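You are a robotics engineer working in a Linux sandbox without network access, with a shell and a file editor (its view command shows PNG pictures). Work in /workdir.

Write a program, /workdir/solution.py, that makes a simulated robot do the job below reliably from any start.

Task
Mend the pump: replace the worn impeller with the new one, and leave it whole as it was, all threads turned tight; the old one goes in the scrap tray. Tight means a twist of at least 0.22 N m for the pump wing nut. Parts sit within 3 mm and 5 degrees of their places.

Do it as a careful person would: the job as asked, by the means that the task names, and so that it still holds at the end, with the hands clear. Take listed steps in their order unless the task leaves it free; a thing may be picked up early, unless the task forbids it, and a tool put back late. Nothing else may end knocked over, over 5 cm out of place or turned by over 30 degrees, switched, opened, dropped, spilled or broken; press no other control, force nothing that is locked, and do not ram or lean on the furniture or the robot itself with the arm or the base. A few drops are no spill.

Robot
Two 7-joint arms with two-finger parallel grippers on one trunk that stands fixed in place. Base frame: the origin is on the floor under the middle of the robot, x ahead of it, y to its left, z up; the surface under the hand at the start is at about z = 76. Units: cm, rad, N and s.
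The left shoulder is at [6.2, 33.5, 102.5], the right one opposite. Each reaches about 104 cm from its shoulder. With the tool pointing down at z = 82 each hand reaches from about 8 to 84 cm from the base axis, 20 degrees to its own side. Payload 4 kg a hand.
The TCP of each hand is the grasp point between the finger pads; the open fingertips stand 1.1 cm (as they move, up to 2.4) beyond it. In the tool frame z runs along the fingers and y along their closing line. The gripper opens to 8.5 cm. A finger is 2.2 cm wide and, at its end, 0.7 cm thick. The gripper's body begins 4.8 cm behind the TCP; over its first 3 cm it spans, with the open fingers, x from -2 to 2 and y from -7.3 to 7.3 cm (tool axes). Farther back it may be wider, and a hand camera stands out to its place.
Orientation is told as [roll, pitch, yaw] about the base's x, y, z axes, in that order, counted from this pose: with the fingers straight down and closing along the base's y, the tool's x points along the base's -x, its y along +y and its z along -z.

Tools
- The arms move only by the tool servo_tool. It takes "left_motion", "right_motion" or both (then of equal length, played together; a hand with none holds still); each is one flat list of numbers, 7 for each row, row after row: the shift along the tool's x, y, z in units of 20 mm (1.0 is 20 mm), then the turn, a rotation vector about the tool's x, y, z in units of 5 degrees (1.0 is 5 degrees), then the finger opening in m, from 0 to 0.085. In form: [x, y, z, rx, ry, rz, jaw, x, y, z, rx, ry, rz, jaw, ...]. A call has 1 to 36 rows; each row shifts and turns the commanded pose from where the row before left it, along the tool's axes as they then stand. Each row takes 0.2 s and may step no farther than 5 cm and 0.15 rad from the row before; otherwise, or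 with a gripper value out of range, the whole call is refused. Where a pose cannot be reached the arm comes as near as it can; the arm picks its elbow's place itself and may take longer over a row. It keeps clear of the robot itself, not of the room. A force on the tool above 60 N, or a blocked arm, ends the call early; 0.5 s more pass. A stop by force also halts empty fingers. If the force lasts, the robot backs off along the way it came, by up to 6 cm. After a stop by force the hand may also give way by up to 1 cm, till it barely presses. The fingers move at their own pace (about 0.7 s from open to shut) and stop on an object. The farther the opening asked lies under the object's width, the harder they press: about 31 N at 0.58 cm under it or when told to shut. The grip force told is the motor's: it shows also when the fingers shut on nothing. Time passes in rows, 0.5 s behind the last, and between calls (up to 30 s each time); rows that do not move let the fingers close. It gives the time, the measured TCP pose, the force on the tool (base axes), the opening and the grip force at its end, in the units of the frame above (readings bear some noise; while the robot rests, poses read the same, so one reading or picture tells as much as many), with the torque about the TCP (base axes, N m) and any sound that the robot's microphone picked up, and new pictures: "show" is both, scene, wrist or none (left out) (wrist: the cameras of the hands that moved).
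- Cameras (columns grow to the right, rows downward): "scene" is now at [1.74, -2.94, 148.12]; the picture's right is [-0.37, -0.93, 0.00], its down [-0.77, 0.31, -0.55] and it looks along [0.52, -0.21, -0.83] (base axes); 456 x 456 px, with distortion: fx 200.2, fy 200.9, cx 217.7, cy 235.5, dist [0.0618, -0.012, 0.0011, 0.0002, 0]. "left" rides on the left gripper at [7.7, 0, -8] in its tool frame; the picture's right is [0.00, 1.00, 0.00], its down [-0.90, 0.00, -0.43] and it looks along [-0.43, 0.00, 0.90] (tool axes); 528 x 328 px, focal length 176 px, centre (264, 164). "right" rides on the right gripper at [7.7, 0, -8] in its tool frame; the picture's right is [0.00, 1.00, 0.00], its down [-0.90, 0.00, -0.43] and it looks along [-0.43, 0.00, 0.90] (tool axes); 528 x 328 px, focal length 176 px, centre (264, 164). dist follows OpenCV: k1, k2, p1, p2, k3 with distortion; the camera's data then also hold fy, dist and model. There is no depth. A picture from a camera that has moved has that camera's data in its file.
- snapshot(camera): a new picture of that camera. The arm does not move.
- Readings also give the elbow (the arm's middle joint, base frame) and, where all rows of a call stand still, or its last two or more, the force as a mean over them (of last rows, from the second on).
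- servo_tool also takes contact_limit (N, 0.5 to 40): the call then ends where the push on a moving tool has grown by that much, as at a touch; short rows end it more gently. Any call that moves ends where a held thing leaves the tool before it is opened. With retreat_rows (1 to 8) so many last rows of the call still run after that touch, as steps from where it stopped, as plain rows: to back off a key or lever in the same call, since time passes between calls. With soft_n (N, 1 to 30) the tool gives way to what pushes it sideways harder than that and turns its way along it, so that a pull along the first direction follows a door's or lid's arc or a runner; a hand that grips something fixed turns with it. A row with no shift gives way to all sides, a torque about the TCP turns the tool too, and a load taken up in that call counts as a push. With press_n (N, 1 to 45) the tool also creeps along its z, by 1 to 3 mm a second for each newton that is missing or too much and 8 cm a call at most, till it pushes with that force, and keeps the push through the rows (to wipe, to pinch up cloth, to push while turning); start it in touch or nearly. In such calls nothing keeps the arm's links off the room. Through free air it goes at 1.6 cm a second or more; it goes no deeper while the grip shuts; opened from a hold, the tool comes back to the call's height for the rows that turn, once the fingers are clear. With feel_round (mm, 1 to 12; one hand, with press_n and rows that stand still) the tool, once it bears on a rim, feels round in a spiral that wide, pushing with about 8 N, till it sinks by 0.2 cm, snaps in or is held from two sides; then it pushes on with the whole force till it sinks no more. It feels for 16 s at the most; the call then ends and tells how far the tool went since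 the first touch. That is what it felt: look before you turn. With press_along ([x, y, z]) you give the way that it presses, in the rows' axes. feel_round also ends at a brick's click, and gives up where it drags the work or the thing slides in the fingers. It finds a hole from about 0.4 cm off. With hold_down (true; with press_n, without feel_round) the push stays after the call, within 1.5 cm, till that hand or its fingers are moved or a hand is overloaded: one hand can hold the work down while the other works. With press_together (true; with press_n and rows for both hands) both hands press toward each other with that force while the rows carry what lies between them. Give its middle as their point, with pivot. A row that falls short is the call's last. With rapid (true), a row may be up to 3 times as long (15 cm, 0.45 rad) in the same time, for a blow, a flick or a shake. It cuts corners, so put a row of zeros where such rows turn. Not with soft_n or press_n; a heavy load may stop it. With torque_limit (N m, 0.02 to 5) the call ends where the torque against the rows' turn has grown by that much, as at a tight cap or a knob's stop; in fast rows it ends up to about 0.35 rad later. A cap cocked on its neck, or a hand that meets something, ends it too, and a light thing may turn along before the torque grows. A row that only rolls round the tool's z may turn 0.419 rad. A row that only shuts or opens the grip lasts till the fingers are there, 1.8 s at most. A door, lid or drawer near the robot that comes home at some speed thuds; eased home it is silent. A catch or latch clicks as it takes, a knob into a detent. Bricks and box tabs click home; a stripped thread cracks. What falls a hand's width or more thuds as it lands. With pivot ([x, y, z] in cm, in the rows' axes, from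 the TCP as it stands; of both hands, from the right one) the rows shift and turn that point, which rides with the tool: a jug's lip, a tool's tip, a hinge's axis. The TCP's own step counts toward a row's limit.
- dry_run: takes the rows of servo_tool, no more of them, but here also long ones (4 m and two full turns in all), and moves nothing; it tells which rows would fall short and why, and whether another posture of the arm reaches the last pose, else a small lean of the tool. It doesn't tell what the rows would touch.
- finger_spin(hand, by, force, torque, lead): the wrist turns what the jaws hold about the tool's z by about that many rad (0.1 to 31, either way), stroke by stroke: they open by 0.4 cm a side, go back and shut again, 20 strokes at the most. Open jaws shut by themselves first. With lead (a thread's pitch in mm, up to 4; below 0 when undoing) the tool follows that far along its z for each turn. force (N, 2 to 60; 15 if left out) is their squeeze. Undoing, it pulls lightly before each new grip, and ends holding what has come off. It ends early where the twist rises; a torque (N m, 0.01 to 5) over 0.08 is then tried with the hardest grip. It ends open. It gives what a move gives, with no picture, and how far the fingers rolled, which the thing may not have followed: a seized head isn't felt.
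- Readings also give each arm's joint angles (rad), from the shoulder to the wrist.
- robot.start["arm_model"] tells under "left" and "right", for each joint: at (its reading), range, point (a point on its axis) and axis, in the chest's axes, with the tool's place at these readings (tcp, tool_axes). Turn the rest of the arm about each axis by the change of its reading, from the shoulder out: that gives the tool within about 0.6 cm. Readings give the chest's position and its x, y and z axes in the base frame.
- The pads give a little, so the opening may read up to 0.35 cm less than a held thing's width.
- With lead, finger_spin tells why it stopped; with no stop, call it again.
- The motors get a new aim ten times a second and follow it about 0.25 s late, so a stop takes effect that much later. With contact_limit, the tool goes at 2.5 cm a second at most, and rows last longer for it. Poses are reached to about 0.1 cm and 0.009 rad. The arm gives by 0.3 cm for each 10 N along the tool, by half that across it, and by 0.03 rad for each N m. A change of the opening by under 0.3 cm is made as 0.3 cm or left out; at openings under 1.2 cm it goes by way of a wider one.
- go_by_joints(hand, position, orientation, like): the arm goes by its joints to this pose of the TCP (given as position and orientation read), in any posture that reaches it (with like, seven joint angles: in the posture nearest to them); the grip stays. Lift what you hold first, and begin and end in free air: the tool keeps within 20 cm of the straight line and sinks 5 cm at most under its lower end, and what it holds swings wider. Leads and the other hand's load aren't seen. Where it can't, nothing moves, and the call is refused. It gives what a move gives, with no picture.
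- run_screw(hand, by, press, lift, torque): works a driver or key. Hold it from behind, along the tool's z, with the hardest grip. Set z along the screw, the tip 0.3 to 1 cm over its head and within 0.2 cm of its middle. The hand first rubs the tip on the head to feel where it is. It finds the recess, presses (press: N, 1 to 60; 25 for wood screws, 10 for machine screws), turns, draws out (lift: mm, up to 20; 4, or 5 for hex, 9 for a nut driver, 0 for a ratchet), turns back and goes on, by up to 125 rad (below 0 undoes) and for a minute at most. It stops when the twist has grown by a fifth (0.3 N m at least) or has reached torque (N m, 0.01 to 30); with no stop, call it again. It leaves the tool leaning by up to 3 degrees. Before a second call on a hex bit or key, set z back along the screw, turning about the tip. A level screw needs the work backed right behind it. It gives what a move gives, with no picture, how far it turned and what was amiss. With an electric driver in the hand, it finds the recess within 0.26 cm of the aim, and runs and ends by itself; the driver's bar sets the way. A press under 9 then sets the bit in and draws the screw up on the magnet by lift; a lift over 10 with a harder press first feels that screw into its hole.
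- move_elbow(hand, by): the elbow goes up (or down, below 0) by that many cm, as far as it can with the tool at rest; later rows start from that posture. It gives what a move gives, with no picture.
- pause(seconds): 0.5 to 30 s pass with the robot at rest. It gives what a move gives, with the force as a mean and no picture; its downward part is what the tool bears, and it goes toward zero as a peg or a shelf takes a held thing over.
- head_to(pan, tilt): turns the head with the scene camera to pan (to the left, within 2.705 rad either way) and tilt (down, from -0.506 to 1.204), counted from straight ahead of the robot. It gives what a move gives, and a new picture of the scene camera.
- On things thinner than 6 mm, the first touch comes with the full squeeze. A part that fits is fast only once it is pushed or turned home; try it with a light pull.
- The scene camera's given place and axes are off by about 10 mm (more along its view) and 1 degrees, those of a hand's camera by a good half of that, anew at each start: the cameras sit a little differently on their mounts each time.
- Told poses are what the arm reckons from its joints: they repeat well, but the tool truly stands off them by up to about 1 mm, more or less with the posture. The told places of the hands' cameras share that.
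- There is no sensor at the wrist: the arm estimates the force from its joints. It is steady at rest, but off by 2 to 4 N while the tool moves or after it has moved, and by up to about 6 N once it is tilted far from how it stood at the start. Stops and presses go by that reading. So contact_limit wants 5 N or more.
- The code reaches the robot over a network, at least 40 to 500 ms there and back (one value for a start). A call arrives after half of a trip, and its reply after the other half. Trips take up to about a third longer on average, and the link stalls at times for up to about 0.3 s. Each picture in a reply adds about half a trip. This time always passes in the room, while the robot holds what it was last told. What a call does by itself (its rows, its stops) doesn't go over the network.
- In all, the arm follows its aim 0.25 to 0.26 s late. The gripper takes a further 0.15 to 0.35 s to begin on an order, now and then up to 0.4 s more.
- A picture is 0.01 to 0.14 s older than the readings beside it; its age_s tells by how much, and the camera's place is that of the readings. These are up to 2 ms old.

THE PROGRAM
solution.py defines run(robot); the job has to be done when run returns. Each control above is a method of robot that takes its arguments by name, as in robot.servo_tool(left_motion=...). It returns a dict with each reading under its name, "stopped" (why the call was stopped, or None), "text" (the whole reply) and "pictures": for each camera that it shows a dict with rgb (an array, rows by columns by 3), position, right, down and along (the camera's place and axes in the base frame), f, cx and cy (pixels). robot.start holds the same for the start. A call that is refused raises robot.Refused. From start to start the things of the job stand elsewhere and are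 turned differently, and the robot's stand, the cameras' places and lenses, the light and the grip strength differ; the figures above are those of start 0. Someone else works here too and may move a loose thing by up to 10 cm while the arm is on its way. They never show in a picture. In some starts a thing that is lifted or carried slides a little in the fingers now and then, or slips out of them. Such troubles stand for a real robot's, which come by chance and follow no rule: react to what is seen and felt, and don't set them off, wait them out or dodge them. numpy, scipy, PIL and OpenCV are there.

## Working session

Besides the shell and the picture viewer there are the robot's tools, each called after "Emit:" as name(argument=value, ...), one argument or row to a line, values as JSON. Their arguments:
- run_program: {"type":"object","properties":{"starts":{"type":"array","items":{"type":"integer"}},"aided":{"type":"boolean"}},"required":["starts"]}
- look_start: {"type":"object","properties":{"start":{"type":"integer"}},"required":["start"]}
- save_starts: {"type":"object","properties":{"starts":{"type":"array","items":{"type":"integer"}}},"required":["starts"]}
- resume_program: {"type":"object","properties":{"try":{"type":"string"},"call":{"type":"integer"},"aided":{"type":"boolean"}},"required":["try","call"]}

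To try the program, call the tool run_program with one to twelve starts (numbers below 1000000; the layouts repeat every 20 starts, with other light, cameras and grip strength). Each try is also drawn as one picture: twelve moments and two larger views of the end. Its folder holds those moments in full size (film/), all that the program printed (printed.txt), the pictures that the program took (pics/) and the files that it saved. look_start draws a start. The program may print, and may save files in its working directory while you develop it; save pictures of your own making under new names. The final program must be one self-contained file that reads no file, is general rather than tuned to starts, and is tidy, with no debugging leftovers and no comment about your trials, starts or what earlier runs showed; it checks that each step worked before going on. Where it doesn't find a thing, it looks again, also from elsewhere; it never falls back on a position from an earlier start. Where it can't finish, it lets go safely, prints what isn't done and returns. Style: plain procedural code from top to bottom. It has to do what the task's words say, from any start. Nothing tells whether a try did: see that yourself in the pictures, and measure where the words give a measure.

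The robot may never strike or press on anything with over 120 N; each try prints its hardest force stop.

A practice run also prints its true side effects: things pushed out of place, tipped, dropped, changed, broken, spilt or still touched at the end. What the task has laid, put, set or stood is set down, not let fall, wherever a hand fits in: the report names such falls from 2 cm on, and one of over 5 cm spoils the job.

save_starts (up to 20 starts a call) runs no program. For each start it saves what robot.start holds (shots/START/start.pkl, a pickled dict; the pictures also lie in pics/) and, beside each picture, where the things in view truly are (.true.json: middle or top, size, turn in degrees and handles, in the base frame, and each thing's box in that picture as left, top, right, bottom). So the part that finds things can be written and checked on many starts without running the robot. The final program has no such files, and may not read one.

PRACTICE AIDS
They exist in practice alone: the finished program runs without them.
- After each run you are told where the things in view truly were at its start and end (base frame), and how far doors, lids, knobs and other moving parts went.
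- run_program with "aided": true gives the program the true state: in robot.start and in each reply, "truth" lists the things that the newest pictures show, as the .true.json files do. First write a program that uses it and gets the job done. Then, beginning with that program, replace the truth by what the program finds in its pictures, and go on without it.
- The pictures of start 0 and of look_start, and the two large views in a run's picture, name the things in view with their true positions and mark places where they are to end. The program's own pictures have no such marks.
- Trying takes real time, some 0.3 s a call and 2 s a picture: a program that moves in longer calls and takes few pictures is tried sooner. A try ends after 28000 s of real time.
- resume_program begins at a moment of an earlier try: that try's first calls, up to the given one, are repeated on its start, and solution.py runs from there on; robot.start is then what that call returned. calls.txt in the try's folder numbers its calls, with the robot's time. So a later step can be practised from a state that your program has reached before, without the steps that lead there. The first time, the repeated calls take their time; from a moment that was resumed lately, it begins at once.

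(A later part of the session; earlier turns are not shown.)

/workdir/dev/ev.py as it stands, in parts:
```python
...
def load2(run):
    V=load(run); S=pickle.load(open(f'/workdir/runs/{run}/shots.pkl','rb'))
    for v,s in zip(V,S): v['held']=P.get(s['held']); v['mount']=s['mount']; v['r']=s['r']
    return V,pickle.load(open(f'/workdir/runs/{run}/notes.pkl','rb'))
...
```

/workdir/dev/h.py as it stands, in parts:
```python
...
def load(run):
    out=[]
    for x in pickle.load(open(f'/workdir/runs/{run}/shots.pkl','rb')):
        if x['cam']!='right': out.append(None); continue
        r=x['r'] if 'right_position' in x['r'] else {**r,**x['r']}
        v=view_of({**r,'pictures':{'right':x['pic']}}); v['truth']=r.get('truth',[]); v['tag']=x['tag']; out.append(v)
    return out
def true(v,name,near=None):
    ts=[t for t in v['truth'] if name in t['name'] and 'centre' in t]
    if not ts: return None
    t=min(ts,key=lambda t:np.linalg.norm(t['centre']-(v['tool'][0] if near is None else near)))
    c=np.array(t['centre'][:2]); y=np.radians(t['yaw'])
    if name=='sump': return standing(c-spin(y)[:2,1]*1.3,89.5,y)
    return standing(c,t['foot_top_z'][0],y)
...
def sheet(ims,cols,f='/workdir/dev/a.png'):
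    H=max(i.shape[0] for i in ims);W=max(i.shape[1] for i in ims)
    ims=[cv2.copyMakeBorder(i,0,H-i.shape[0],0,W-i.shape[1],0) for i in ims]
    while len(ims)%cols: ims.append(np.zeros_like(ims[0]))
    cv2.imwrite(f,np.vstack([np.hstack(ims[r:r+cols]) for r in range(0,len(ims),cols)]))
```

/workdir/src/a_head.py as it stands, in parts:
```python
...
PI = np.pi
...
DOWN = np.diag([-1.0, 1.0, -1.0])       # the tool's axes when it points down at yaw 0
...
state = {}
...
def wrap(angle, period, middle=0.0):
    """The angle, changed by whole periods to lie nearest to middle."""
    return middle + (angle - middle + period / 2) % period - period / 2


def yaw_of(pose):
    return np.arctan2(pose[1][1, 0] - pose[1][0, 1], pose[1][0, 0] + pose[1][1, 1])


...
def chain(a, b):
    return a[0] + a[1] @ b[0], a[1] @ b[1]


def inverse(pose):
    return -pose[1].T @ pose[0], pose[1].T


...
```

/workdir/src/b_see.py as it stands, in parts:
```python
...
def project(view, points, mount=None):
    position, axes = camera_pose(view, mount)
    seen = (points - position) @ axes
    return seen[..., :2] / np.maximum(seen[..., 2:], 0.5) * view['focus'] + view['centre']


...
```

View /workdir/start0/pics/000_scene.png

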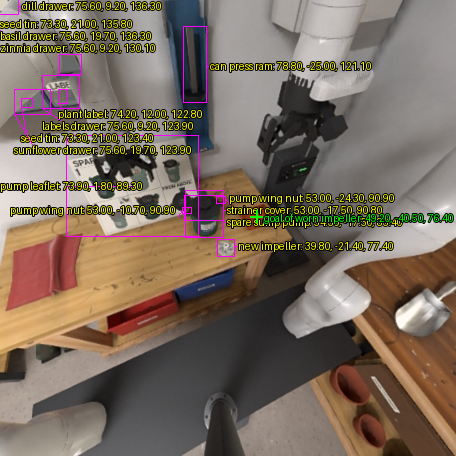

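```bash
cd /workdir; grep -v '^      c' runs/014_start2/log.txt | cut -c1-150; ls runs/014_start2; python3 dev/ev.py 014
```

```text
18    spot #0 cover [ 53.01 -27.2   89.05] -89.7 0.3 q0.94
20    spot #1 cover [ 52.93 -27.22  89.08] -89.4 0.3 q0.92
23    cal #2 cover [ 52.95 -27.24  89.11] -89.5 0.4 q0.94
27    cal #3 cover [ 52.71 -27.5   89.53] -89.9 0.2 q0.91
31    cal #4 cover [ 53.01 -27.49  89.47] -89.5 0.1 q0.91
35    cal #5 cover [ 53.   -27.49  89.52] -89.9 0.1 q0.91
38    cal #6 cover [ 53.03 -27.54  89.53] -90.0 0.1 q0.92
41    cal #7 cover [ 53.   -27.5   89.45] -90.3 0.3 q0.94
45    cal #8 cover [ 53.03 -27.5   89.49] -90.2 0.2 q0.91
45 mount [ 0.14  0.23 -0.2  -0.01 -0.    0.01] 0.1610889088634473 7
54    spot #9 scrap tray [ 54.26 -48.58  75.99] 86.8 0.0 q0.75
54    spot #9 new impeller [ 75.44 -21.99  76.01] -23.0 0.2 q0.24
59    spot #10 new impeller [ 41.51 -32.35  76.  ] 1.6 0.0 q0.22
62    spot #11 new impeller [ 38.72 -35.67  75.99] -4.1 0.0 q0.83
66    spot #12 cover [ 53.01 -27.52  89.47] -90.2 0.0 q0.91
66    nut on #12 wing nut [ 53.13 -34.2   90.25] -91.5 0.0 q0.70
147  pull 0.0 -4.8
158  pull 0.0 -4.5
167  pull 0.0 -8.0
178  pull 0.18 -2.2
179  pull 0.53 -2.5
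179 free after 12
182    held #13 wing nut [ 53.   -34.46  94.27] -72.7 2.3 q0.72
194    held #14 wing nut [ 51.   -10.56  78.36] 179.8 1.6 q0.75
215    spot #15 cover [ 53.02 -27.55  89.46] -89.8 0.0 q0.93
215    nut on #15 wing nut [ 53.32 -20.71  90.43] -79.5 0.0 q0.55
296  pull 0.0 -3.3
306  pull 0.0 -4.5
316  pull 0.01 -8.6
326  pull 0.12 0.7
327  pull 0.47 0.4
327 free after 12
330    held #16 wing nut [ 53.12 -20.88  94.36] -68.4 0.5 q0.76
342    held #17 wing nut [51.03 -1.49 78.26] 179.4 1.3 q0.62
364    spot #18 cover [ 53.03 -27.53  89.47] -90.1 0.1 q0.99
368    spot #19 cover [ 53.02 -27.54  89.48] -90.0 0.0 q0.98
375    spot #20 cover [ 53.   -27.54  89.49] -90.1 0.1 q0.97
380    held #21 cover [ 52.97 -27.56  93.46] -89.6 0.4 q0.92
392    held #22 cover [52.06 13.09 78.69] -89.9 0.3 q0.99
403    spot #23 pump [ 53.02 -27.52  89.41] -90.0 0.1 q0.96
413    held #24 worn impeller [ 52.92 -27.53  91.25] -89.4 0.5 q0.57
418    spot #25 scrap tray [ 54.15 -48.53  75.97] 86.8 0.0 q1.00
429    tray #26 scrap tray [ 54.16 -48.53  75.92] 86.8 0.0 q0.93
452    spot #28 new impeller [ 38.85 -35.62  75.99] -4.1 0.0 q0.86
465    spot #29 new impeller [ 38.79 -35.61  76.  ] -4.0 0.0 q0.88
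472    spot #30 new impeller [ 38.81 -35.61  75.98] -4.2 0.0 q0.79
477    held #31 new impeller [ 38.87 -35.68  79.95] -4.6 0.2 q0.76
483    spot #32 pump [ 53.03 -27.51  89.39] -90.0 0.0 q0.99
487    held #33 new impeller [ 53.09 -27.46  90.25] -150.0 0.6 q0.76
495 seat new impeller 0 0.02
500    spot #34 pump [ 53.02 -27.51  89.41] -90.0 0.0 q0.95
500    seated #34 new impeller [ 53.02 -27.48  87.33] -90.0 0.3 q0.89
506    spot #35 cover [52.02 13.05 75.97] -89.8 0.0 q1.00
515    spot #36 cover [52.03 12.98 75.99] -89.7 0.1 q0.97
521    spot #37 cover [52.02 12.99 76.  ] -89.9 0.1 q0.96
526    held #38 cover [51.99 12.96 79.9 ] -90.4 0.5 q0.91
531    spot #39 pump [ 53.02 -27.51  89.4 ] -90.0 0.0 q1.00
535    held #40 cover [ 53.   -27.45  91.43] -89.8 0.2 q0.97
541 seat cover 0 0.01
555    spot #41 wing nut [ 51.25 -10.36  76.  ] 175.5 0.0 q0.57
564    spot #42 wing nut [ 51.03 -10.45  76.01] 175.5 0.0 q0.70
572    spot #43 wing nut [ 51.   -10.35  76.  ] 178.3 0.0 q0.68
576    held #44 wing nut [ 51.09 -10.39  80.09] 175.5 0.6 q0.75
580    spot #45 cover [ 53.07 -27.46  89.47] -89.8 0.1 q0.97
587    held #46 wing nut [ 52.97 -34.19  91.82] -31.9 0.9 q0.78
593    held #47 wing nut [ 53.1  -34.28  90.87] -34.2 0.3 q0.75
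593 start 0 0.29 [ 0.1  -0.04  2.5 ]
602  pull 0.0 -1.1
613  stroke 0 False 0.04 -0.01 1.33 -4.34
623  stroke 1 False -0.02 0.02 1.33 -4.35
633  stroke 2 False -0.01 0.05 1.28 -4.35
644  stroke 3 False 0.03 0.01 1.33 -4.35
656  stroke 4 False -0.17 0.1 1.33 -4.35
667  stroke 5 False -0.01 0.07 1.33 -4.35
678  stroke 6 False 0.01 -0.06 1.28 -4.34
688  stroke 7 False -0.02 -0.02 1.28 -4.35
699  stroke 8 False -0.08 -0.03 1.28 -4.35
709  stroke 9 False 0.03 0.05 1.28 -4.35
720  stroke 10 True -0.1 -0.1 1.33 -3.91
722   felt 0.16 1.33
724   felt 0.3 1.36
726   felt 0.36 1.39
728   felt 0.3 1.45
731   felt 0.25 1.48
733   felt 0.28 1.48
735   felt 0.3 1.48
738   felt 0.35 1.48
748  stroke 11 True 0.03 0.07 1.48 -1.61
749   felt 0.07 1.48
751   felt 0.21 1.57
754   felt 0.36 1.57
756   felt 0.52 1.59
759   open -0.05
764    spot #48 cover [ 53.15 -27.43  89.47] -90.5 0.1 q0.92
764    nut on #48 wing nut [ 53.17 -34.21  90.18] -80.1 0.0 q0.73
777    spot #49 wing nut [50.75 -1.49 76.  ] 180.0 0.0 q0.50
781    spot #50 wing nut [50.81 -1.52 76.  ] 179.3 0.0 q1.00
793    spot #51 wing nut [50.81 -1.46 76.01] -177.8 0.0 q0.68
800    spot #52 wing nut [50.85 -1.51 76.01] -177.4 0.0 q0.79
804    held #53 wing nut [50.85 -1.48 79.92] -177.7 1.1 q0.62
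810    spot #54 cover [ 53.16 -27.48  89.45] -90.4 0.0 q0.95
817    held #55 wing nut [ 53.13 -20.74  91.8 ] -29.4 0.3 q0.68
824    held #56 wing nut [ 53.22 -20.57  90.53] -28.2 1.0 q0.66
824 start 0 -0.06 [ 0.06 -0.07  2.69]
833  pull 0.0 0.9
844  stroke 0 False 0.09 0.01 1.28 -4.35
854  stroke 1 False -0.07 -0.05 1.33 -4.35
865  stroke 2 False -0.11 0.07 1.28 -4.35
877  stroke 3 False -0.09 0.0 1.33 -4.35
888  stroke 4 False 0.06 0.0 1.33 -4.34
898  stroke 5 False -0.1 -0.04 1.33 -4.35
909  stroke 6 False 0.05 0.06 1.33 -4.34
919  stroke 7 False -0.05 -0.05 1.33 -4.35
930  stroke 8 False -0.09 0.01 1.28 -4.35
940  stroke 9 False -0.16 -0.1 1.33 -4.35
951  stroke 10 False -0.01 0.3 1.51 -4.34
959  stroke 11 True -0.07 -0.12 1.48 -1.42
961   felt -0.02 1.48
963   felt 0.05 1.48
965   felt 0.32 1.51
968   felt 0.42 1.51
971   open -0.02
976    spot #57 cover [ 53.18 -27.39  89.47] -91.0 0.0 q0.90
976    nut on #57 wing nut [ 53.5  -20.83  90.54] -66.9 0.0 q0.46
calls.txt
film
film.png
log.txt
notes.pkl
pics
printed.txt
shots.pkl
solution.py
('spot', 'cover') 42 med [ 0.03 -0.02 -0.03  0.14  0.07  0.95] max [ 3.87  3.3   1.61 87.1   1.28] minq 0.15
      0#0 [ -3.87  -3.3    0.55 -87.1    0.42   0.15]
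      0#1 [ 0.61 -0.34  1.46 -0.06  0.34  0.97]
      0#2 [ 0.64 -0.26  1.61 -0.11  0.16  0.92]
      11#0 [ 0.16  0.35 -0.96 -0.22  0.51  0.97]
      11#1 [ 0.26  0.34 -0.71 -1.09  1.28  0.78]
      2#0 [ 0.3   0.01 -0.45  0.34  0.25  0.94]
      2#1 [ 0.28 -0.07 -0.42  0.58  0.33  0.92]
      7#0 [ 0.35  0.36  0.11 -0.3   0.47  0.96]
      7#1 [ 0.38  0.35  0.21 -0.26  0.3   0.93]
('spot', 'scrap tray') 9 med [-0.01 -0.05 -0.03  0.23  0.03  0.75] max [0.2  0.19 0.07 0.66 0.07] minq 0.61
      0#10 [-0.2  -0.19  0.    0.05  0.03  0.75]
('spot', 'new impeller') 18 med [-0.01  0.   -0.   -0.18  0.02  0.71] max [34.96 17.68  0.02 22.55  0.16] minq 0.00
      0#10 [-12.96   4.66  -0.    22.55   0.02   0.24]
      11#9 [-14.29   4.51  -0.    -0.57   0.01   0.24]
      2#9 [-34.96  17.48   0.01 -18.97   0.16   0.24]
      2#10 [ 3.24  2.73 -0.    5.56  0.04  0.22]
      7#9 [ -8.76 -14.53  -0.   -16.59   0.04   0.17]
      7#10 [-10.68  17.68  -0.    -0.77   0.02   0.19]
      7#29 [ 4.47  7.57  0.   -6.13  0.    0.  ]
('nut on', 'wing nut') 12 med [ 0.18 -0.03  0.28  0.46  0.01  0.57] max [ 6.48 13.78 14.24 36.35  0.01] minq 0.00
      0#12 [ 0.27 -0.02  0.34 10.18  0.01  0.59]
      11#11 [ 0.17 -0.    0.4   1.29  0.    0.41]
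      11#13 [ -0.21 -13.78   0.2  -28.68   0.     0.  ]
      2#15 [ 0.32  0.01  0.43 10.46  0.01  0.55]
      2#57 [0.3  0.23 0.54 3.13 0.01 0.46]
      7#12 [ 0.23 -0.21  0.16 10.28  0.01  0.5 ]
      7#17 [ 6.48 -9.34 14.24 36.35  0.01  0.29]
('held', 'wing nut') 23 med [ 0.03  0.01  0.06 -0.21  0.67  0.68] max [0.2  0.22 0.26 5.   2.35] minq 0.53
      7#13 [-0.13  0.22  0.14 -0.64  0.81  0.72]
('held', 'cover') 11 med [0.04 0.01 0.03 0.14 0.26 0.92] max [0.07 0.13 0.1  0.65 1.25] minq 0.88
('spot', 'pump') 14 med [ 0.02  0.01 -0.1  -0.04  0.05  0.95] max [0.06 0.11 0.11 0.31 0.06] minq 0.85
('held', 'worn impeller') 3 med [ 0.08 -0.04  0.05  0.62  0.62  0.57] max [0.1  0.11 0.11 0.87 0.63] minq 0.55
('tray', 'scrap tray') 5 med [-0.73  0.09 -0.03  0.39  0.01  0.86] max [0.78 0.11 0.08 0.63 0.11] minq 0.86
      11#25 [-0.73  0.09 -0.01  0.35  0.11  0.86]
      11#27 [-0.78  0.09 -0.03  0.41  0.1   0.86]
      11#29 [-0.77  0.11 -0.03  0.63  0.01  0.86]
('held', 'new impeller') 4 med [ 0.1  -0.03  0.05  0.45  0.35  0.76] max [0.15 0.09 0.11 0.72 0.63] minq 0.70
('seated', 'new impeller') 2 med [ 0.09 -0.07  0.04  0.42  0.23  0.9 ] max [0.17 0.13 0.06 0.83 0.26] minq 0.89
('spot', 'wing nut') 10 med [-0.01 -0.04  0.   -0.49  0.01  0.7 ] max [0.25 0.18 0.01 2.3  0.02] minq 0.50
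      2#41 [ 0.25 -0.04  0.   -0.46  0.02  0.57]
```

```bash
cd /workdir; cat > dev/t5.py <<'E'
exec(open('/workdir/dev/ev.py').read().split("if __name__")[0])
ims=[]
for run,k in (('014_start0',10),('014_start2',9),('014_start7',9),('014_start11',9)):
    V,N=load2(run); v=V[k]
    ims.append(np.clip(v['rgb'],0,255).astype(np.uint8)[...,::-1])
    print(run,v['tool'][0],[(t['name'],np.round(t['centre'],1)) for t in v['truth'] if 'centre' in t and any(a in t['name'] for a in('impeller','tray','sump'))])
sheet(ims,2)
E
python3 dev/t5.py; python3 - <<'E'
import json,glob
for s in range(20):
    fs=glob.glob(f'/workdir/shots/{s}/pics/*.true.json')
    d={}
    for f in fs:
        j=json.load(open(f))
        if isinstance(j,dict): j=j.get('things',j)
        for t in j:
            if isinstance(t,dict) and any(a in t['name'] for a in('impeller','tray','sump')): d[t['name']]=t.get('centre',t.get('middle'))
    print(s,d)
E
```

```text
014_start0 [ 55.91 -17.36 108.9 ] [('new impeller', array([ 39.8, -21.4,  77.4])), ('worn impeller', array([ 53. , -17.5,  88.7])), ('spare sump pump', array([ 54.3, -17.5,  83.4])), ('scrap tray', array([ 49.2, -40.5,  77.1]))]
014_start2 [ 56.02 -27.56 108.95] [('new impeller', array([ 38.8, -35.6,  77.4])), ('worn impeller', array([ 53. , -27.5,  88.7])), ('spare sump pump', array([ 54.3, -27.5,  83.4])), ('scrap tray', array([ 54.2, -48.6,  77.1]))]
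014_start7 [ 56.07 -17.53 108.97] [('new impeller', array([47. , -2.9, 77.4])), ('worn impeller', array([ 53. , -17.5,  88.7])), ('spare sump pump', array([ 54.3, -17.5,  83.4])), ('scrap tray', array([ 55. , -39.2,  77.1]))]
014_start11 [ 56.03 -17.55 108.86] [('new impeller', array([ 39.6, -21.7,  77.4])), ('worn impeller', array([ 53. , -17.5,  88.7])), ('spare sump pump', array([ 54.3, -17.5,  83.4])), ('scrap tray', array([ 73.3, -27.8,  77.1]))]
0 {'new impeller': [39.8, -21.4, 77.4], 'scrap tray': None, 'spare sump pump': [54.3, -17.5, 83.4]}
1 {'new impeller': [43.1, -39.8, 77.4], 'scrap tray': None, 'spare sump pump': [54.3, -17.5, 83.4]}
2 {'new impeller': [38.8, -35.6, 77.4], 'scrap tray': [54.2, -48.6, 77.1], 'spare sump pump': [54.3, -27.5, 83.4]}
3 {'new impeller': [47.1, -42.7, 77.4], 'scrap tray': None, 'spare sump pump': [54.3, -17.5, 83.4]}
4 {'new impeller': [54.4, -42.6, 77.4], 'scrap tray': None, 'spare sump pump': [54.3, -17.5, 83.4]}
5 {'new impeller': [45.1, -37.5, 77.4], 'scrap tray': None, 'spare sump pump': [54.3, -17.5, 83.4]}
6 {'new impeller': [49.6, -42.3, 77.4], 'scrap tray': None, 'spare sump pump': [54.3, -22.5, 83.4]}
7 {'new impeller': [47.0, -2.9, 77.4], 'scrap tray': None, 'spare sump pump': [54.3, -17.5, 83.4]}
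8 {'new impeller': [41.8, -35.7, 77.4], 'scrap tray': None, 'spare sump pump': [54.3, -17.5, 83.4]}
9 {'new impeller': [37.6, -20.8, 77.4], 'scrap tray': [52.8, -38.9, 77.1], 'spare sump pump': [54.3, -17.5, 83.4]}
10 {'new impeller': [51.5, -32.9, 77.4], 'scrap tray': None, 'spare sump pump': [54.3, -17.5, 83.4]}
11 {'new impeller': [39.6, -21.7, 77.4], 'scrap tray': None, 'spare sump pump': [54.3, -17.5, 83.4]}
12 {'new impeller': [48.3, -39.0, 77.4], 'scrap tray': None, 'spare sump pump': [54.3, -17.5, 83.4]}
13 {'new impeller': [42.1, -39.5, 77.4], 'scrap tray': None, 'spare sump pump': [54.3, -17.5, 83.4]}
14 {'new impeller': [45.4, -37.3, 77.4], 'scrap tray': None, 'spare sump pump': [54.3, -22.5, 83.4]}
15 {'new impeller': [54.8, -33.7, 77.4], 'scrap tray': None, 'spare sump pump': [54.3, -17.5, 83.4]}
16 {'new impeller': [50.0, -35.7, 77.4], 'scrap tray': None, 'spare sump pump': [54.3, -17.5, 83.4]}
17 {'new impeller': [39.7, -41.7, 77.4], 'scrap tray': [54.1, -41.0, 77.1], 'spare sump pump': [54.3, -22.5, 83.4]}
18 {'new impeller': [47.3, -34.7, 77.4], 'scrap tray': None, 'spare sump pump': [54.3, -17.5, 83.4]}
19 {'new impeller': [41.7, -43.2, 77.4], 'scrap tray': None, 'spare sump pump': [54.3, -22.5, 83.4]}
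```

View /workdir/dev/a.png

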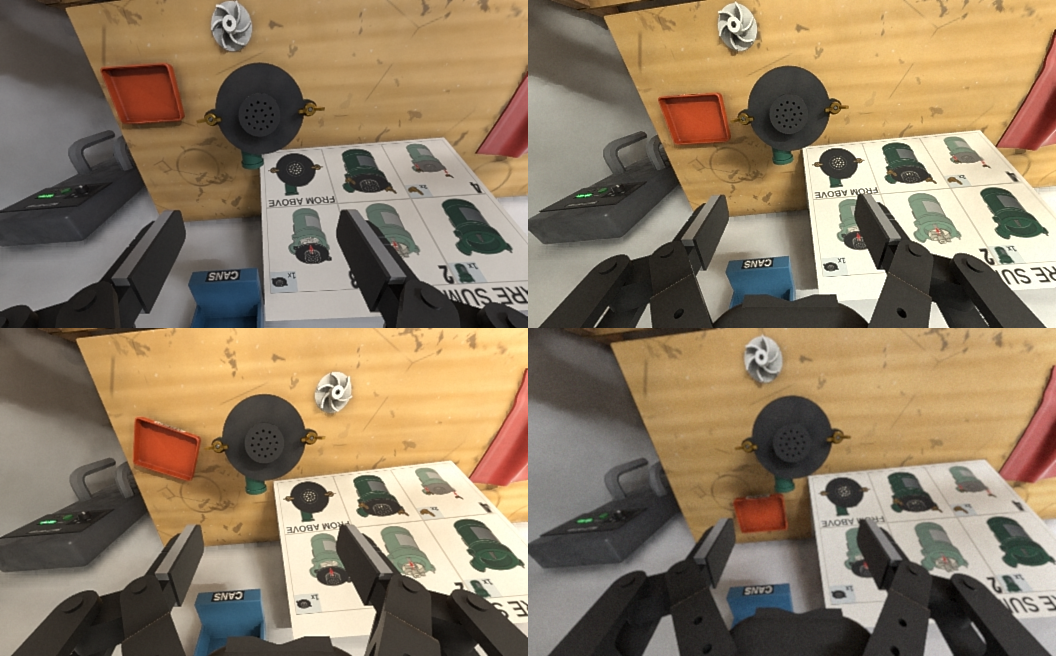

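```bash
cd /workdir; cat > dev/t5.py <<'E'
exec(open('/workdir/dev/ev.py').read().split("if __name__")[0])
ims=[]
for run in ('014_start0','014_start2','014_start7','014_start11'):
    V,N=load2(run); k=0
    for n in N:
        if n['part']!='wing nut': continue
        v=V[n['shot']]; state['mount']=v['mount']
        if run=='014_start2' and k%2: k+=1; continue
        k+=1
        c=project(v,n['pose'][0]+[0,0,.8]); sc=3; half=28
        M=np.array([[sc,0,sc*(half-c[0])],[0,sc,sc*(half-c[1])]]); im=cv2.warpAffine(v['rgb'],M,(int(2*half*sc),)*2,flags=cv2.INTER_CUBIC)
        im=np.clip(im,0,255).astype(np.uint8)[...,::-1].copy()
        cv2.putText(im,'%s#%d %s %.2f'%(run[9:],n['shot'],n['tag'],n['quality']),(2,12),0,.4,(255,255,255))
        ims.append(im)
sheet(ims,8)
E
python3 dev/t5.py; for s in 7 11; do grep -B4 -A2 'left the tool' runs/014_start$s/log.txt | cut -c1-190; echo; done
```

```text
331 free after 12
      c104 t332 [53.03, -24.3, 96.78] [0.005, -0.002, -1.196] F[0 1 0] T-0.41 w1.29 q[-0.5 -1.5  1. ]  
      c105 t333 [53.02, -24.29, 96.73] [0.004, -0.002, -1.196] F[0 1 0] T-0.41 w1.29 q[-0.5 -1.5  1. ]  
333    held #16 wing nut [ 52.91 -24.13  94.33] -69.4 0.2 q0.65
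      c106 t337 [55.89, -0.59, 96.89] [0.005, -0.002, -3.14] F[0 1 1] T-0.09 w0.0 q[ 0.2 -1.  -1. ] stopped in row 16 (right hand): the held thing left the tool; the commanded ['heard: thud'
337 SLIPPED take_off_nut [55.89, -0.59, 96.89] 0.0
      c107 t339 [55.9, -0.56, 96.9] [0.003, 0.0, -3.14] F[0 2 0] T-0.04 w4.41 q[ 0.2 -1.  -1. ]  

      c57 t171 [53.01, -10.72, 96.64] [-0.005, -0.005, -1.194] F[ 0 -1 -1] T-0.07 w1.28 q[-0.1 -1.3  0.9]  
      c58 t171 [53.02, -10.73, 96.59] [-0.005, -0.005, -1.194] F[ 0 -1 -1] T-0.07 w1.28 q[-0.1 -1.3  0.9]  
171    held #12 wing nut [ 53.07 -10.81  94.05] -71.4 0.4 q0.57
      c59 t176 [51.07, -34.4, 96.99] [-0.004, -0.007, -3.14] F[ 1 -1  0] T0.02 w1.28 q[-0.6 -0.9 -0.4]  
      c60 t179 [51.05, -34.43, 91.07] [-0.005, -0.009, -3.14] F[ 2 -1  1] T0.1 w0.0 q[-0.6 -0.9 -0.4] stopped in row 12 (right hand): the held thing left the tool; the commanded ['heard: thu
179 SLIPPED take_off_nut [51.05, -34.43, 91.07] 0.0
      c61 t180 [51.05, -34.42, 91.08] [-0.005, -0.009, -3.14] F[ 2 -1  1] T0.1 w4.44 q[-0.6 -0.9 -0.4]  
--
      c148 t419 [71.67, -27.5, 97.0] [0.015, -0.346, -0.047] F[ 1 -1  0] T0.03 w2.24 q[-0.3 -0.8  2.6]  
      c149 t424 [71.68, -27.6, 85.51] [0.015, -0.347, -0.049] F[ 1 -1  1] T0.18 w2.24 q[-0.3 -0.7  2.4]  
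      c150 t425 [71.68, -27.62, 85.56] [0.015, -0.347, -0.049] F[ 1 -1  1] T0.17 w2.24 q[-0.3 -0.7  2.4]  
425    tray #29 scrap tray [ 74.12 -27.72  75.97] -89.4 0.0 q0.86
      c151 t428 [60.97, -36.32, 97.92] [0.005, 0.002, -1.574] F[ 2 -2  1] T-0.03 w0.0 q[-0.3 -0.5  1.4] stopped in row 15 (right hand): the held thing left the tool; the commanded ['heard: t
428 SLIPPED scrap_worn_impeller [60.97, -36.32, 97.92] 0.0
      c152 t430 [60.97, -36.34, 97.91] [0.005, 0.004, -1.576] F[ 2 -2  1] T-0.02 w4.4 q[-0.3 -0.5  1.4]  
```

View /workdir/dev/a.png

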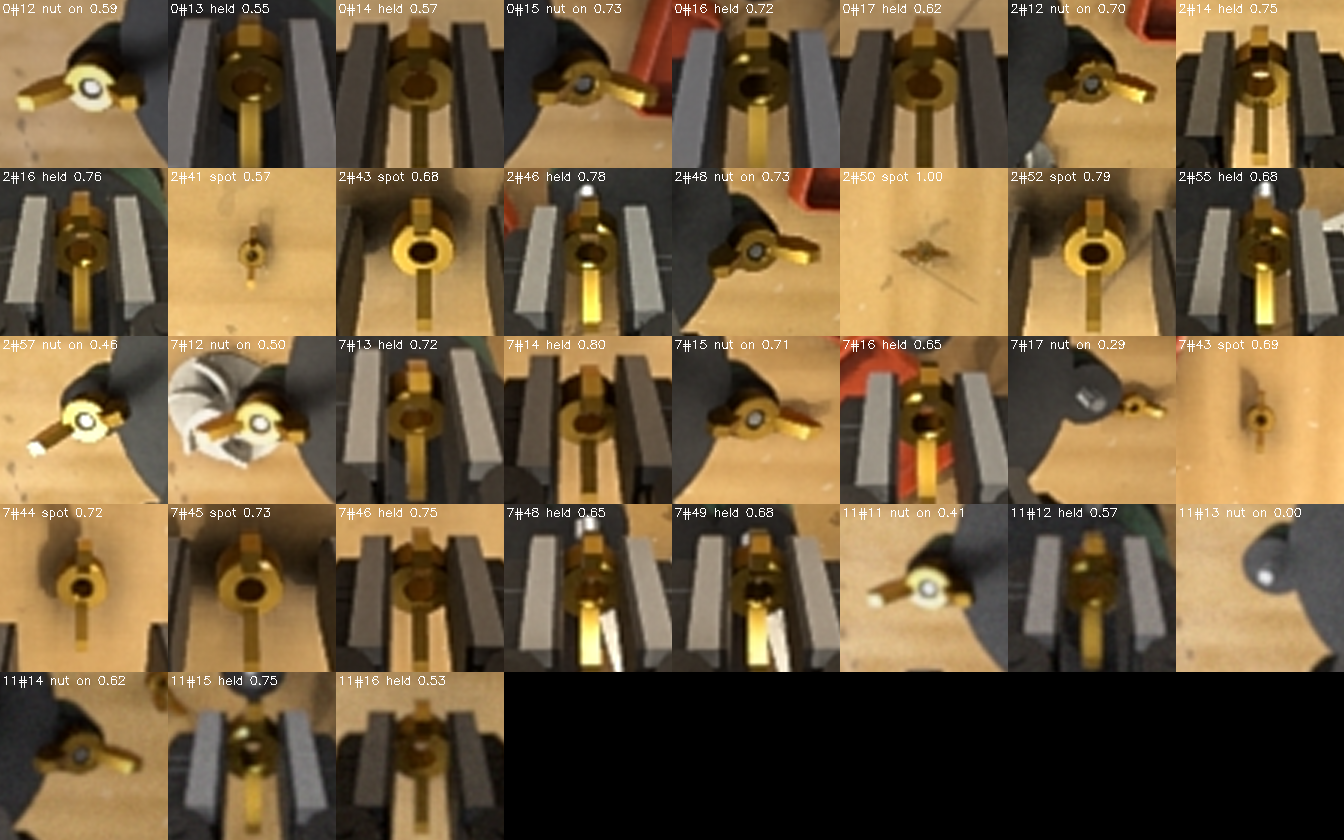

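```bash
cd /workdir; cat > dev/t5.py <<'E'
exec(open('/workdir/dev/ev.py').read().split("if __name__")[0])
import glob
seen=set()
for f in sorted(glob.glob('/workdir/runs/*/shots.pkl')):
    for i,x in enumerate(pickle.load(open(f,'rb'))):
        for t in x['r'].get('truth',[]):
            if 'nut' in t['name'] and 'centre' in t:
                k=(f,tuple(np.round(t['centre'],0)))
                if t['centre'][2]<80 and k not in seen:
                    seen.add(k); print(f[14:-10],i,{a:(np.round(b,2).tolist() if not isinstance(b,(str,dict)) else b) for a,b in t.items() if a not in('name','box')})
# held offsets
for d in sorted(glob.glob('/workdir/runs/014_*')):
    V,N=load2(d.split('/')[-1])
    for n in N:
        if n['tag']=='held' and n['part']=='wing nut':
            v=V[n['shot']]; t=true(v,'nut',n['pose'][0])
            print(d[-3:],n['shot'],'true',chain(inverse(v['tool']),t)[0],'seen',chain(inverse(v['tool']),n['pose'])[0],round(np.degrees(wrap(yaw_of(t)-yaw_of((0,v['tool'][1]@DOWN)),PI)),1),v['jaw'])
E
python3 dev/t5.py | cut -c1-330
```

```text
007_start0 4 {'centre': [58.0, -0.5, 77.8], 'size': [3.5, 1.3, 1.8], 'yaw': 9.0, 'tilt': 2, 'foot_top_z': [76.8, 78.7]}
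007_start0 5 {'centre': [58.1, -0.5, 76.9], 'size': [3.5, 1.3, 1.8], 'yaw': 9.0, 'tilt': 0, 'foot_top_z': [76.0, 77.8]}
007_start0 9 {'centre': [53.1, -0.4, 77.8], 'size': [3.5, 1.3, 1.8], 'yaw': -169.0, 'tilt': 0, 'foot_top_z': [76.9, 78.7]}
007_start0 10 {'centre': [53.1, -0.4, 76.9], 'size': [3.5, 1.3, 1.8], 'yaw': -169.0, 'tilt': 0, 'foot_top_z': [76.0, 77.8]}
008_start0 0 {'centre': [58.2, -0.5, 76.9], 'size': [3.5, 1.3, 1.8], 'yaw': 10.0, 'tilt': 0, 'foot_top_z': [76.0, 77.8]}
008_start0 0 {'centre': [53.1, -0.4, 76.9], 'size': [3.5, 1.3, 1.8], 'yaw': -169.0, 'tilt': 0, 'foot_top_z': [76.0, 77.8]}
009_start0 0 {'centre': [58.2, -0.5, 76.9], 'size': [3.5, 1.3, 1.8], 'yaw': 10.0, 'tilt': 0, 'foot_top_z': [76.0, 77.8]}
009_start0 0 {'centre': [53.1, -0.4, 76.9], 'size': [3.5, 1.3, 1.8], 'yaw': -169.0, 'tilt': 0, 'foot_top_z': [76.0, 77.8]}
010_start0 0 {'centre': [58.2, -0.5, 76.9], 'size': [3.5, 1.3, 1.8], 'yaw': 10.0, 'tilt': 0, 'foot_top_z': [76.0, 77.8]}
010_start0 21 {'centre': [65.5, -19.6, 77.0], 'size': [3.5, 1.3, 1.8], 'yaw': -178.0, 'tilt': 153, 'foot_top_z': [75.7, 78.2]}
011_start0 0 {'centre': [58.2, -0.5, 76.9], 'size': [3.5, 1.3, 1.8], 'yaw': 10.0, 'tilt': 0, 'foot_top_z': [76.0, 77.8]}
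011_start0 13 {'centre': [58.3, -0.6, 76.9], 'size': [3.5, 1.3, 1.8], 'yaw': 10.0, 'tilt': 0, 'foot_top_z': [76.0, 77.8]}
014_start0 14 {'centre': [50.7, -0.6, 79.3], 'size': [3.5, 1.3, 1.8], 'yaw': 180.0, 'tilt': 1, 'foot_top_z': [78.4, 80.2]}
014_start0 15 {'centre': [50.9, -0.6, 76.9], 'size': [3.5, 1.3, 1.8], 'yaw': -177.0, 'tilt': 0, 'foot_top_z': [76.0, 77.8]}
014_start0 17 {'centre': [50.9, 8.4, 79.6], 'size': [3.5, 1.3, 1.8], 'yaw': 180.0, 'tilt': 0, 'foot_top_z': [78.6, 80.5]}
014_start0 18 {'centre': [51.0, 8.5, 76.9], 'size': [3.5, 1.3, 1.8], 'yaw': 179.0, 'tilt': 0, 'foot_top_z': [76.0, 77.8]}
014_start11 13 {'centre': [51.0, -34.3, 76.9], 'size': [3.5, 1.3, 1.8], 'yaw': -180.0, 'tilt': 0, 'foot_top_z': [76.0, 77.8]}
014_start11 16 {'centre': [51.0, -0.5, 79.4], 'size': [3.5, 1.3, 1.8], 'yaw': -180.0, 'tilt': 0, 'foot_top_z': [78.5, 80.3]}
014_start11 17 {'centre': [51.1, -0.5, 76.9], 'size': [3.5, 1.3, 1.8], 'yaw': -180.0, 'tilt': 0, 'foot_top_z': [76.0, 77.8]}
014_start2 14 {'centre': [51.0, -10.6, 79.2], 'size': [3.5, 1.3, 1.8], 'yaw': 180.0, 'tilt': 1, 'foot_top_z': [78.3, 80.2]}
014_start2 15 {'centre': [51.0, -10.4, 76.9], 'size': [3.5, 1.3, 1.8], 'yaw': 176.0, 'tilt': 0, 'foot_top_z': [76.0, 77.8]}
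014_start2 17 {'centre': [51.0, -1.5, 79.1], 'size': [3.5, 1.3, 1.8], 'yaw': 180.0, 'tilt': 1, 'foot_top_z': [78.2, 80.0]}
014_start2 18 {'centre': [50.8, -1.5, 76.9], 'size': [3.5, 1.3, 1.8], 'yaw': -179.0, 'tilt': 0, 'foot_top_z': [76.0, 77.8]}
014_start7 14 {'centre': [46.0, -33.2, 79.4], 'size': [3.5, 1.3, 1.8], 'yaw': -89.0, 'tilt': 6, 'foot_top_z': [78.4, 80.5]}
014_start7 15 {'centre': [46.0, -33.3, 76.9], 'size': [3.5, 1.3, 1.8], 'yaw': -91.0, 'tilt': 0, 'foot_top_z': [76.0, 77.8]}
014_start7 17 {'centre': [55.6, -2.7, 76.9], 'size': [3.5, 1.3, 1.8], 'yaw': -171.0, 'tilt': 0, 'foot_top_z': [76.0, 77.8]}
rt0 13 true [-0.11 -0.02  2.52] seen [0.09 0.07 2.33] 0.4 1.29
rt0 14 true [-0.07  0.05  2.51] seen [0.   0.03 2.48] 0.1 1.29
rt0 16 true [ 0.09 -0.04  2.57] seen [ 0.15 -0.01  2.54] -0.3 1.29
rt0 17 true [0.07 0.05 2.62] seen [0.08 0.   2.57] -0.1 1.29
t11 12 true [-0.05 -0.03  2.39] seen [-0.08  0.03  2.54] -0.6 1.28
t11 15 true [ 0.09 -0.01  2.43] seen [0.1  0.01 2.53] -0.2 1.28
t11 16 true [ 0.12 -0.01  2.46] seen [ 0.03 -0.    2.59] -0.1 1.28
rt2 13 true [-0.09 -0.05  2.62] seen [-0.06 -0.04  2.45] -0.3 1.33
rt2 14 true [-0.12  0.03  2.55] seen [-0.11 -0.01  2.49] -0.1 1.33
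rt2 16 true [-0.14  0.04  2.59] seen [-0.03  0.11  2.33] -0.2 1.28
rt2 17 true [-0.1   0.01  2.56] seen [-0.07  0.    2.5 ] 0.2 1.28
rt2 44 true [0.07 0.01 2.65] seen [0.06 0.01 2.56] 0.5 1.28
rt2 46 true [-0.02  0.01  2.62] seen [ 0.1  -0.04  2.5 ] 0.5 1.28
rt2 47 true [-0.16 -0.    2.68] seen [-0.06 -0.03  2.5 ] -1.1 1.33
rt2 53 true [ 0.1  -0.07  2.69] seen [0.04 0.   2.67] -0.4 1.28
rt2 55 true [ 0.02 -0.    2.69] seen [ 0.06 -0.07  2.69] 0.6 1.28
rt2 56 true [ 0.01 -0.01  2.63] seen [0.06 0.11 2.7 ] -0.2 1.28
rt7 13 true [-0.32 -0.09  2.59] seen [-0.45  0.13  2.45] 0.6 1.33
rt7 14 true [-0.26  0.09  2.52] seen [-0.35  0.02  2.54] 0.7 1.33
rt7 16 true [ 0.04 -0.13  2.53] seen [ 0.2  -0.05  2.4 ] -0.5 1.29
rt7 46 true [-0.02  0.07  2.63] seen [-0.05  0.01  2.54] 0.4 1.33
rt7 48 true [-0.09 -0.09  2.62] seen [ 0.04 -0.03  2.5 ] 0.6 1.33
rt7 49 true [-0.04 -0.07  2.58] seen [ 0.07 -0.04  2.46] 0.6 1.33
```

```bash
cd /workdir; grep -v '^      c' runs/014_start11/log.txt | sed -n '30,80p' | cut -c1-130; cat > dev/t5.py <<'E'
exec(open('/workdir/dev/ev.py').read().split("if __name__")[0])
ims=[]
V,N=load2('014_start11'); print(len(V))
for k in (23,24,25,30,31,33):
    if k<len(V):
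        v=V[k]; im=np.clip(v['rgb'],0,255).astype(np.uint8)[...,::-1].copy(); cv2.putText(im,str(k),(4,14),0,.5,(255,255,255)); ims.append(im)
sheet(ims,2)
E
python3 dev/t5.py
```

```text
293  pull 0.01 -3.2
303  pull 0.18 -0.8
304  pull 0.49 -1.3
304 free after 12
306    held #15 wing nut [ 52.82 -24.19  94.1 ] -68.8 0.5 q0.75
317    held #16 wing nut [50.91 -0.51 78.37] 179.9 1.3 q0.53
336    spot #17 cover [ 52.99 -17.5   89.47] 89.9 0.1 q0.99
339    spot #18 cover [ 52.99 -17.48  89.48] 89.9 0.1 q0.99
344    spot #19 cover [ 53.02 -17.53  89.51] 89.8 0.1 q0.95
348    held #20 cover [ 52.88 -17.51  93.44] 89.8 0.2 q0.91
358    held #21 cover [50.96 14.01 78.67] 89.6 0.3 q0.97
370    spot #22 pump [ 52.98 -17.49  89.4 ] 89.9 0.1 q0.96
380    held #23 worn impeller [ 53.08 -17.56  91.31] 89.9 0.6 q0.55
384    spot #24 scrap tray [ 73.16 -27.71  75.99] -89.4 0.1 q0.77
395    tray #25 scrap tray [ 74.08 -27.74  75.99] -89.7 0.1 q0.86
399    spot #26 scrap tray [ 73.14 -27.69  75.97] -89.3 0.0 q0.75
410    tray #27 scrap tray [ 74.13 -27.75  75.97] -89.6 0.1 q0.86
414    spot #28 scrap tray [ 73.15 -27.66  75.93] -89.4 0.0 q0.75
425    tray #29 scrap tray [ 74.12 -27.72  75.97] -89.4 0.0 q0.86
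428 SLIPPED scrap_worn_impeller [60.97, -36.32, 97.92] 0.0
434    spot #30 pump [ 52.99 -17.49  89.4 ] 89.9 0.0 q0.95
441 SLIPPED scrap_worn_impeller [53.1, -17.48, 91.75] 0.0
445    spot #31 pump [ 52.99 -17.51  89.4 ] 89.9 0.0 q0.97
451 SLIPPED scrap_worn_impeller [52.98, -17.54, 91.78] 0.0
455    spot #32 pump [ 52.98 -17.52  89.42] 89.8 0.0 q0.95
462 SLIPPED scrap_worn_impeller [53.03, -17.45, 91.78] 0.0
466    spot #33 pump [ 53.   -17.51  89.4 ] 89.8 0.0 q0.95
472 SLIPPED scrap_worn_impeller [53.07, -17.51, 91.77] 0.0
476    spot #34 pump [ 52.99 -17.51  89.41] 89.8 0.0 q0.95
483 SLIPPED scrap_worn_impeller [52.97, -17.52, 91.77] 0.0
35
```

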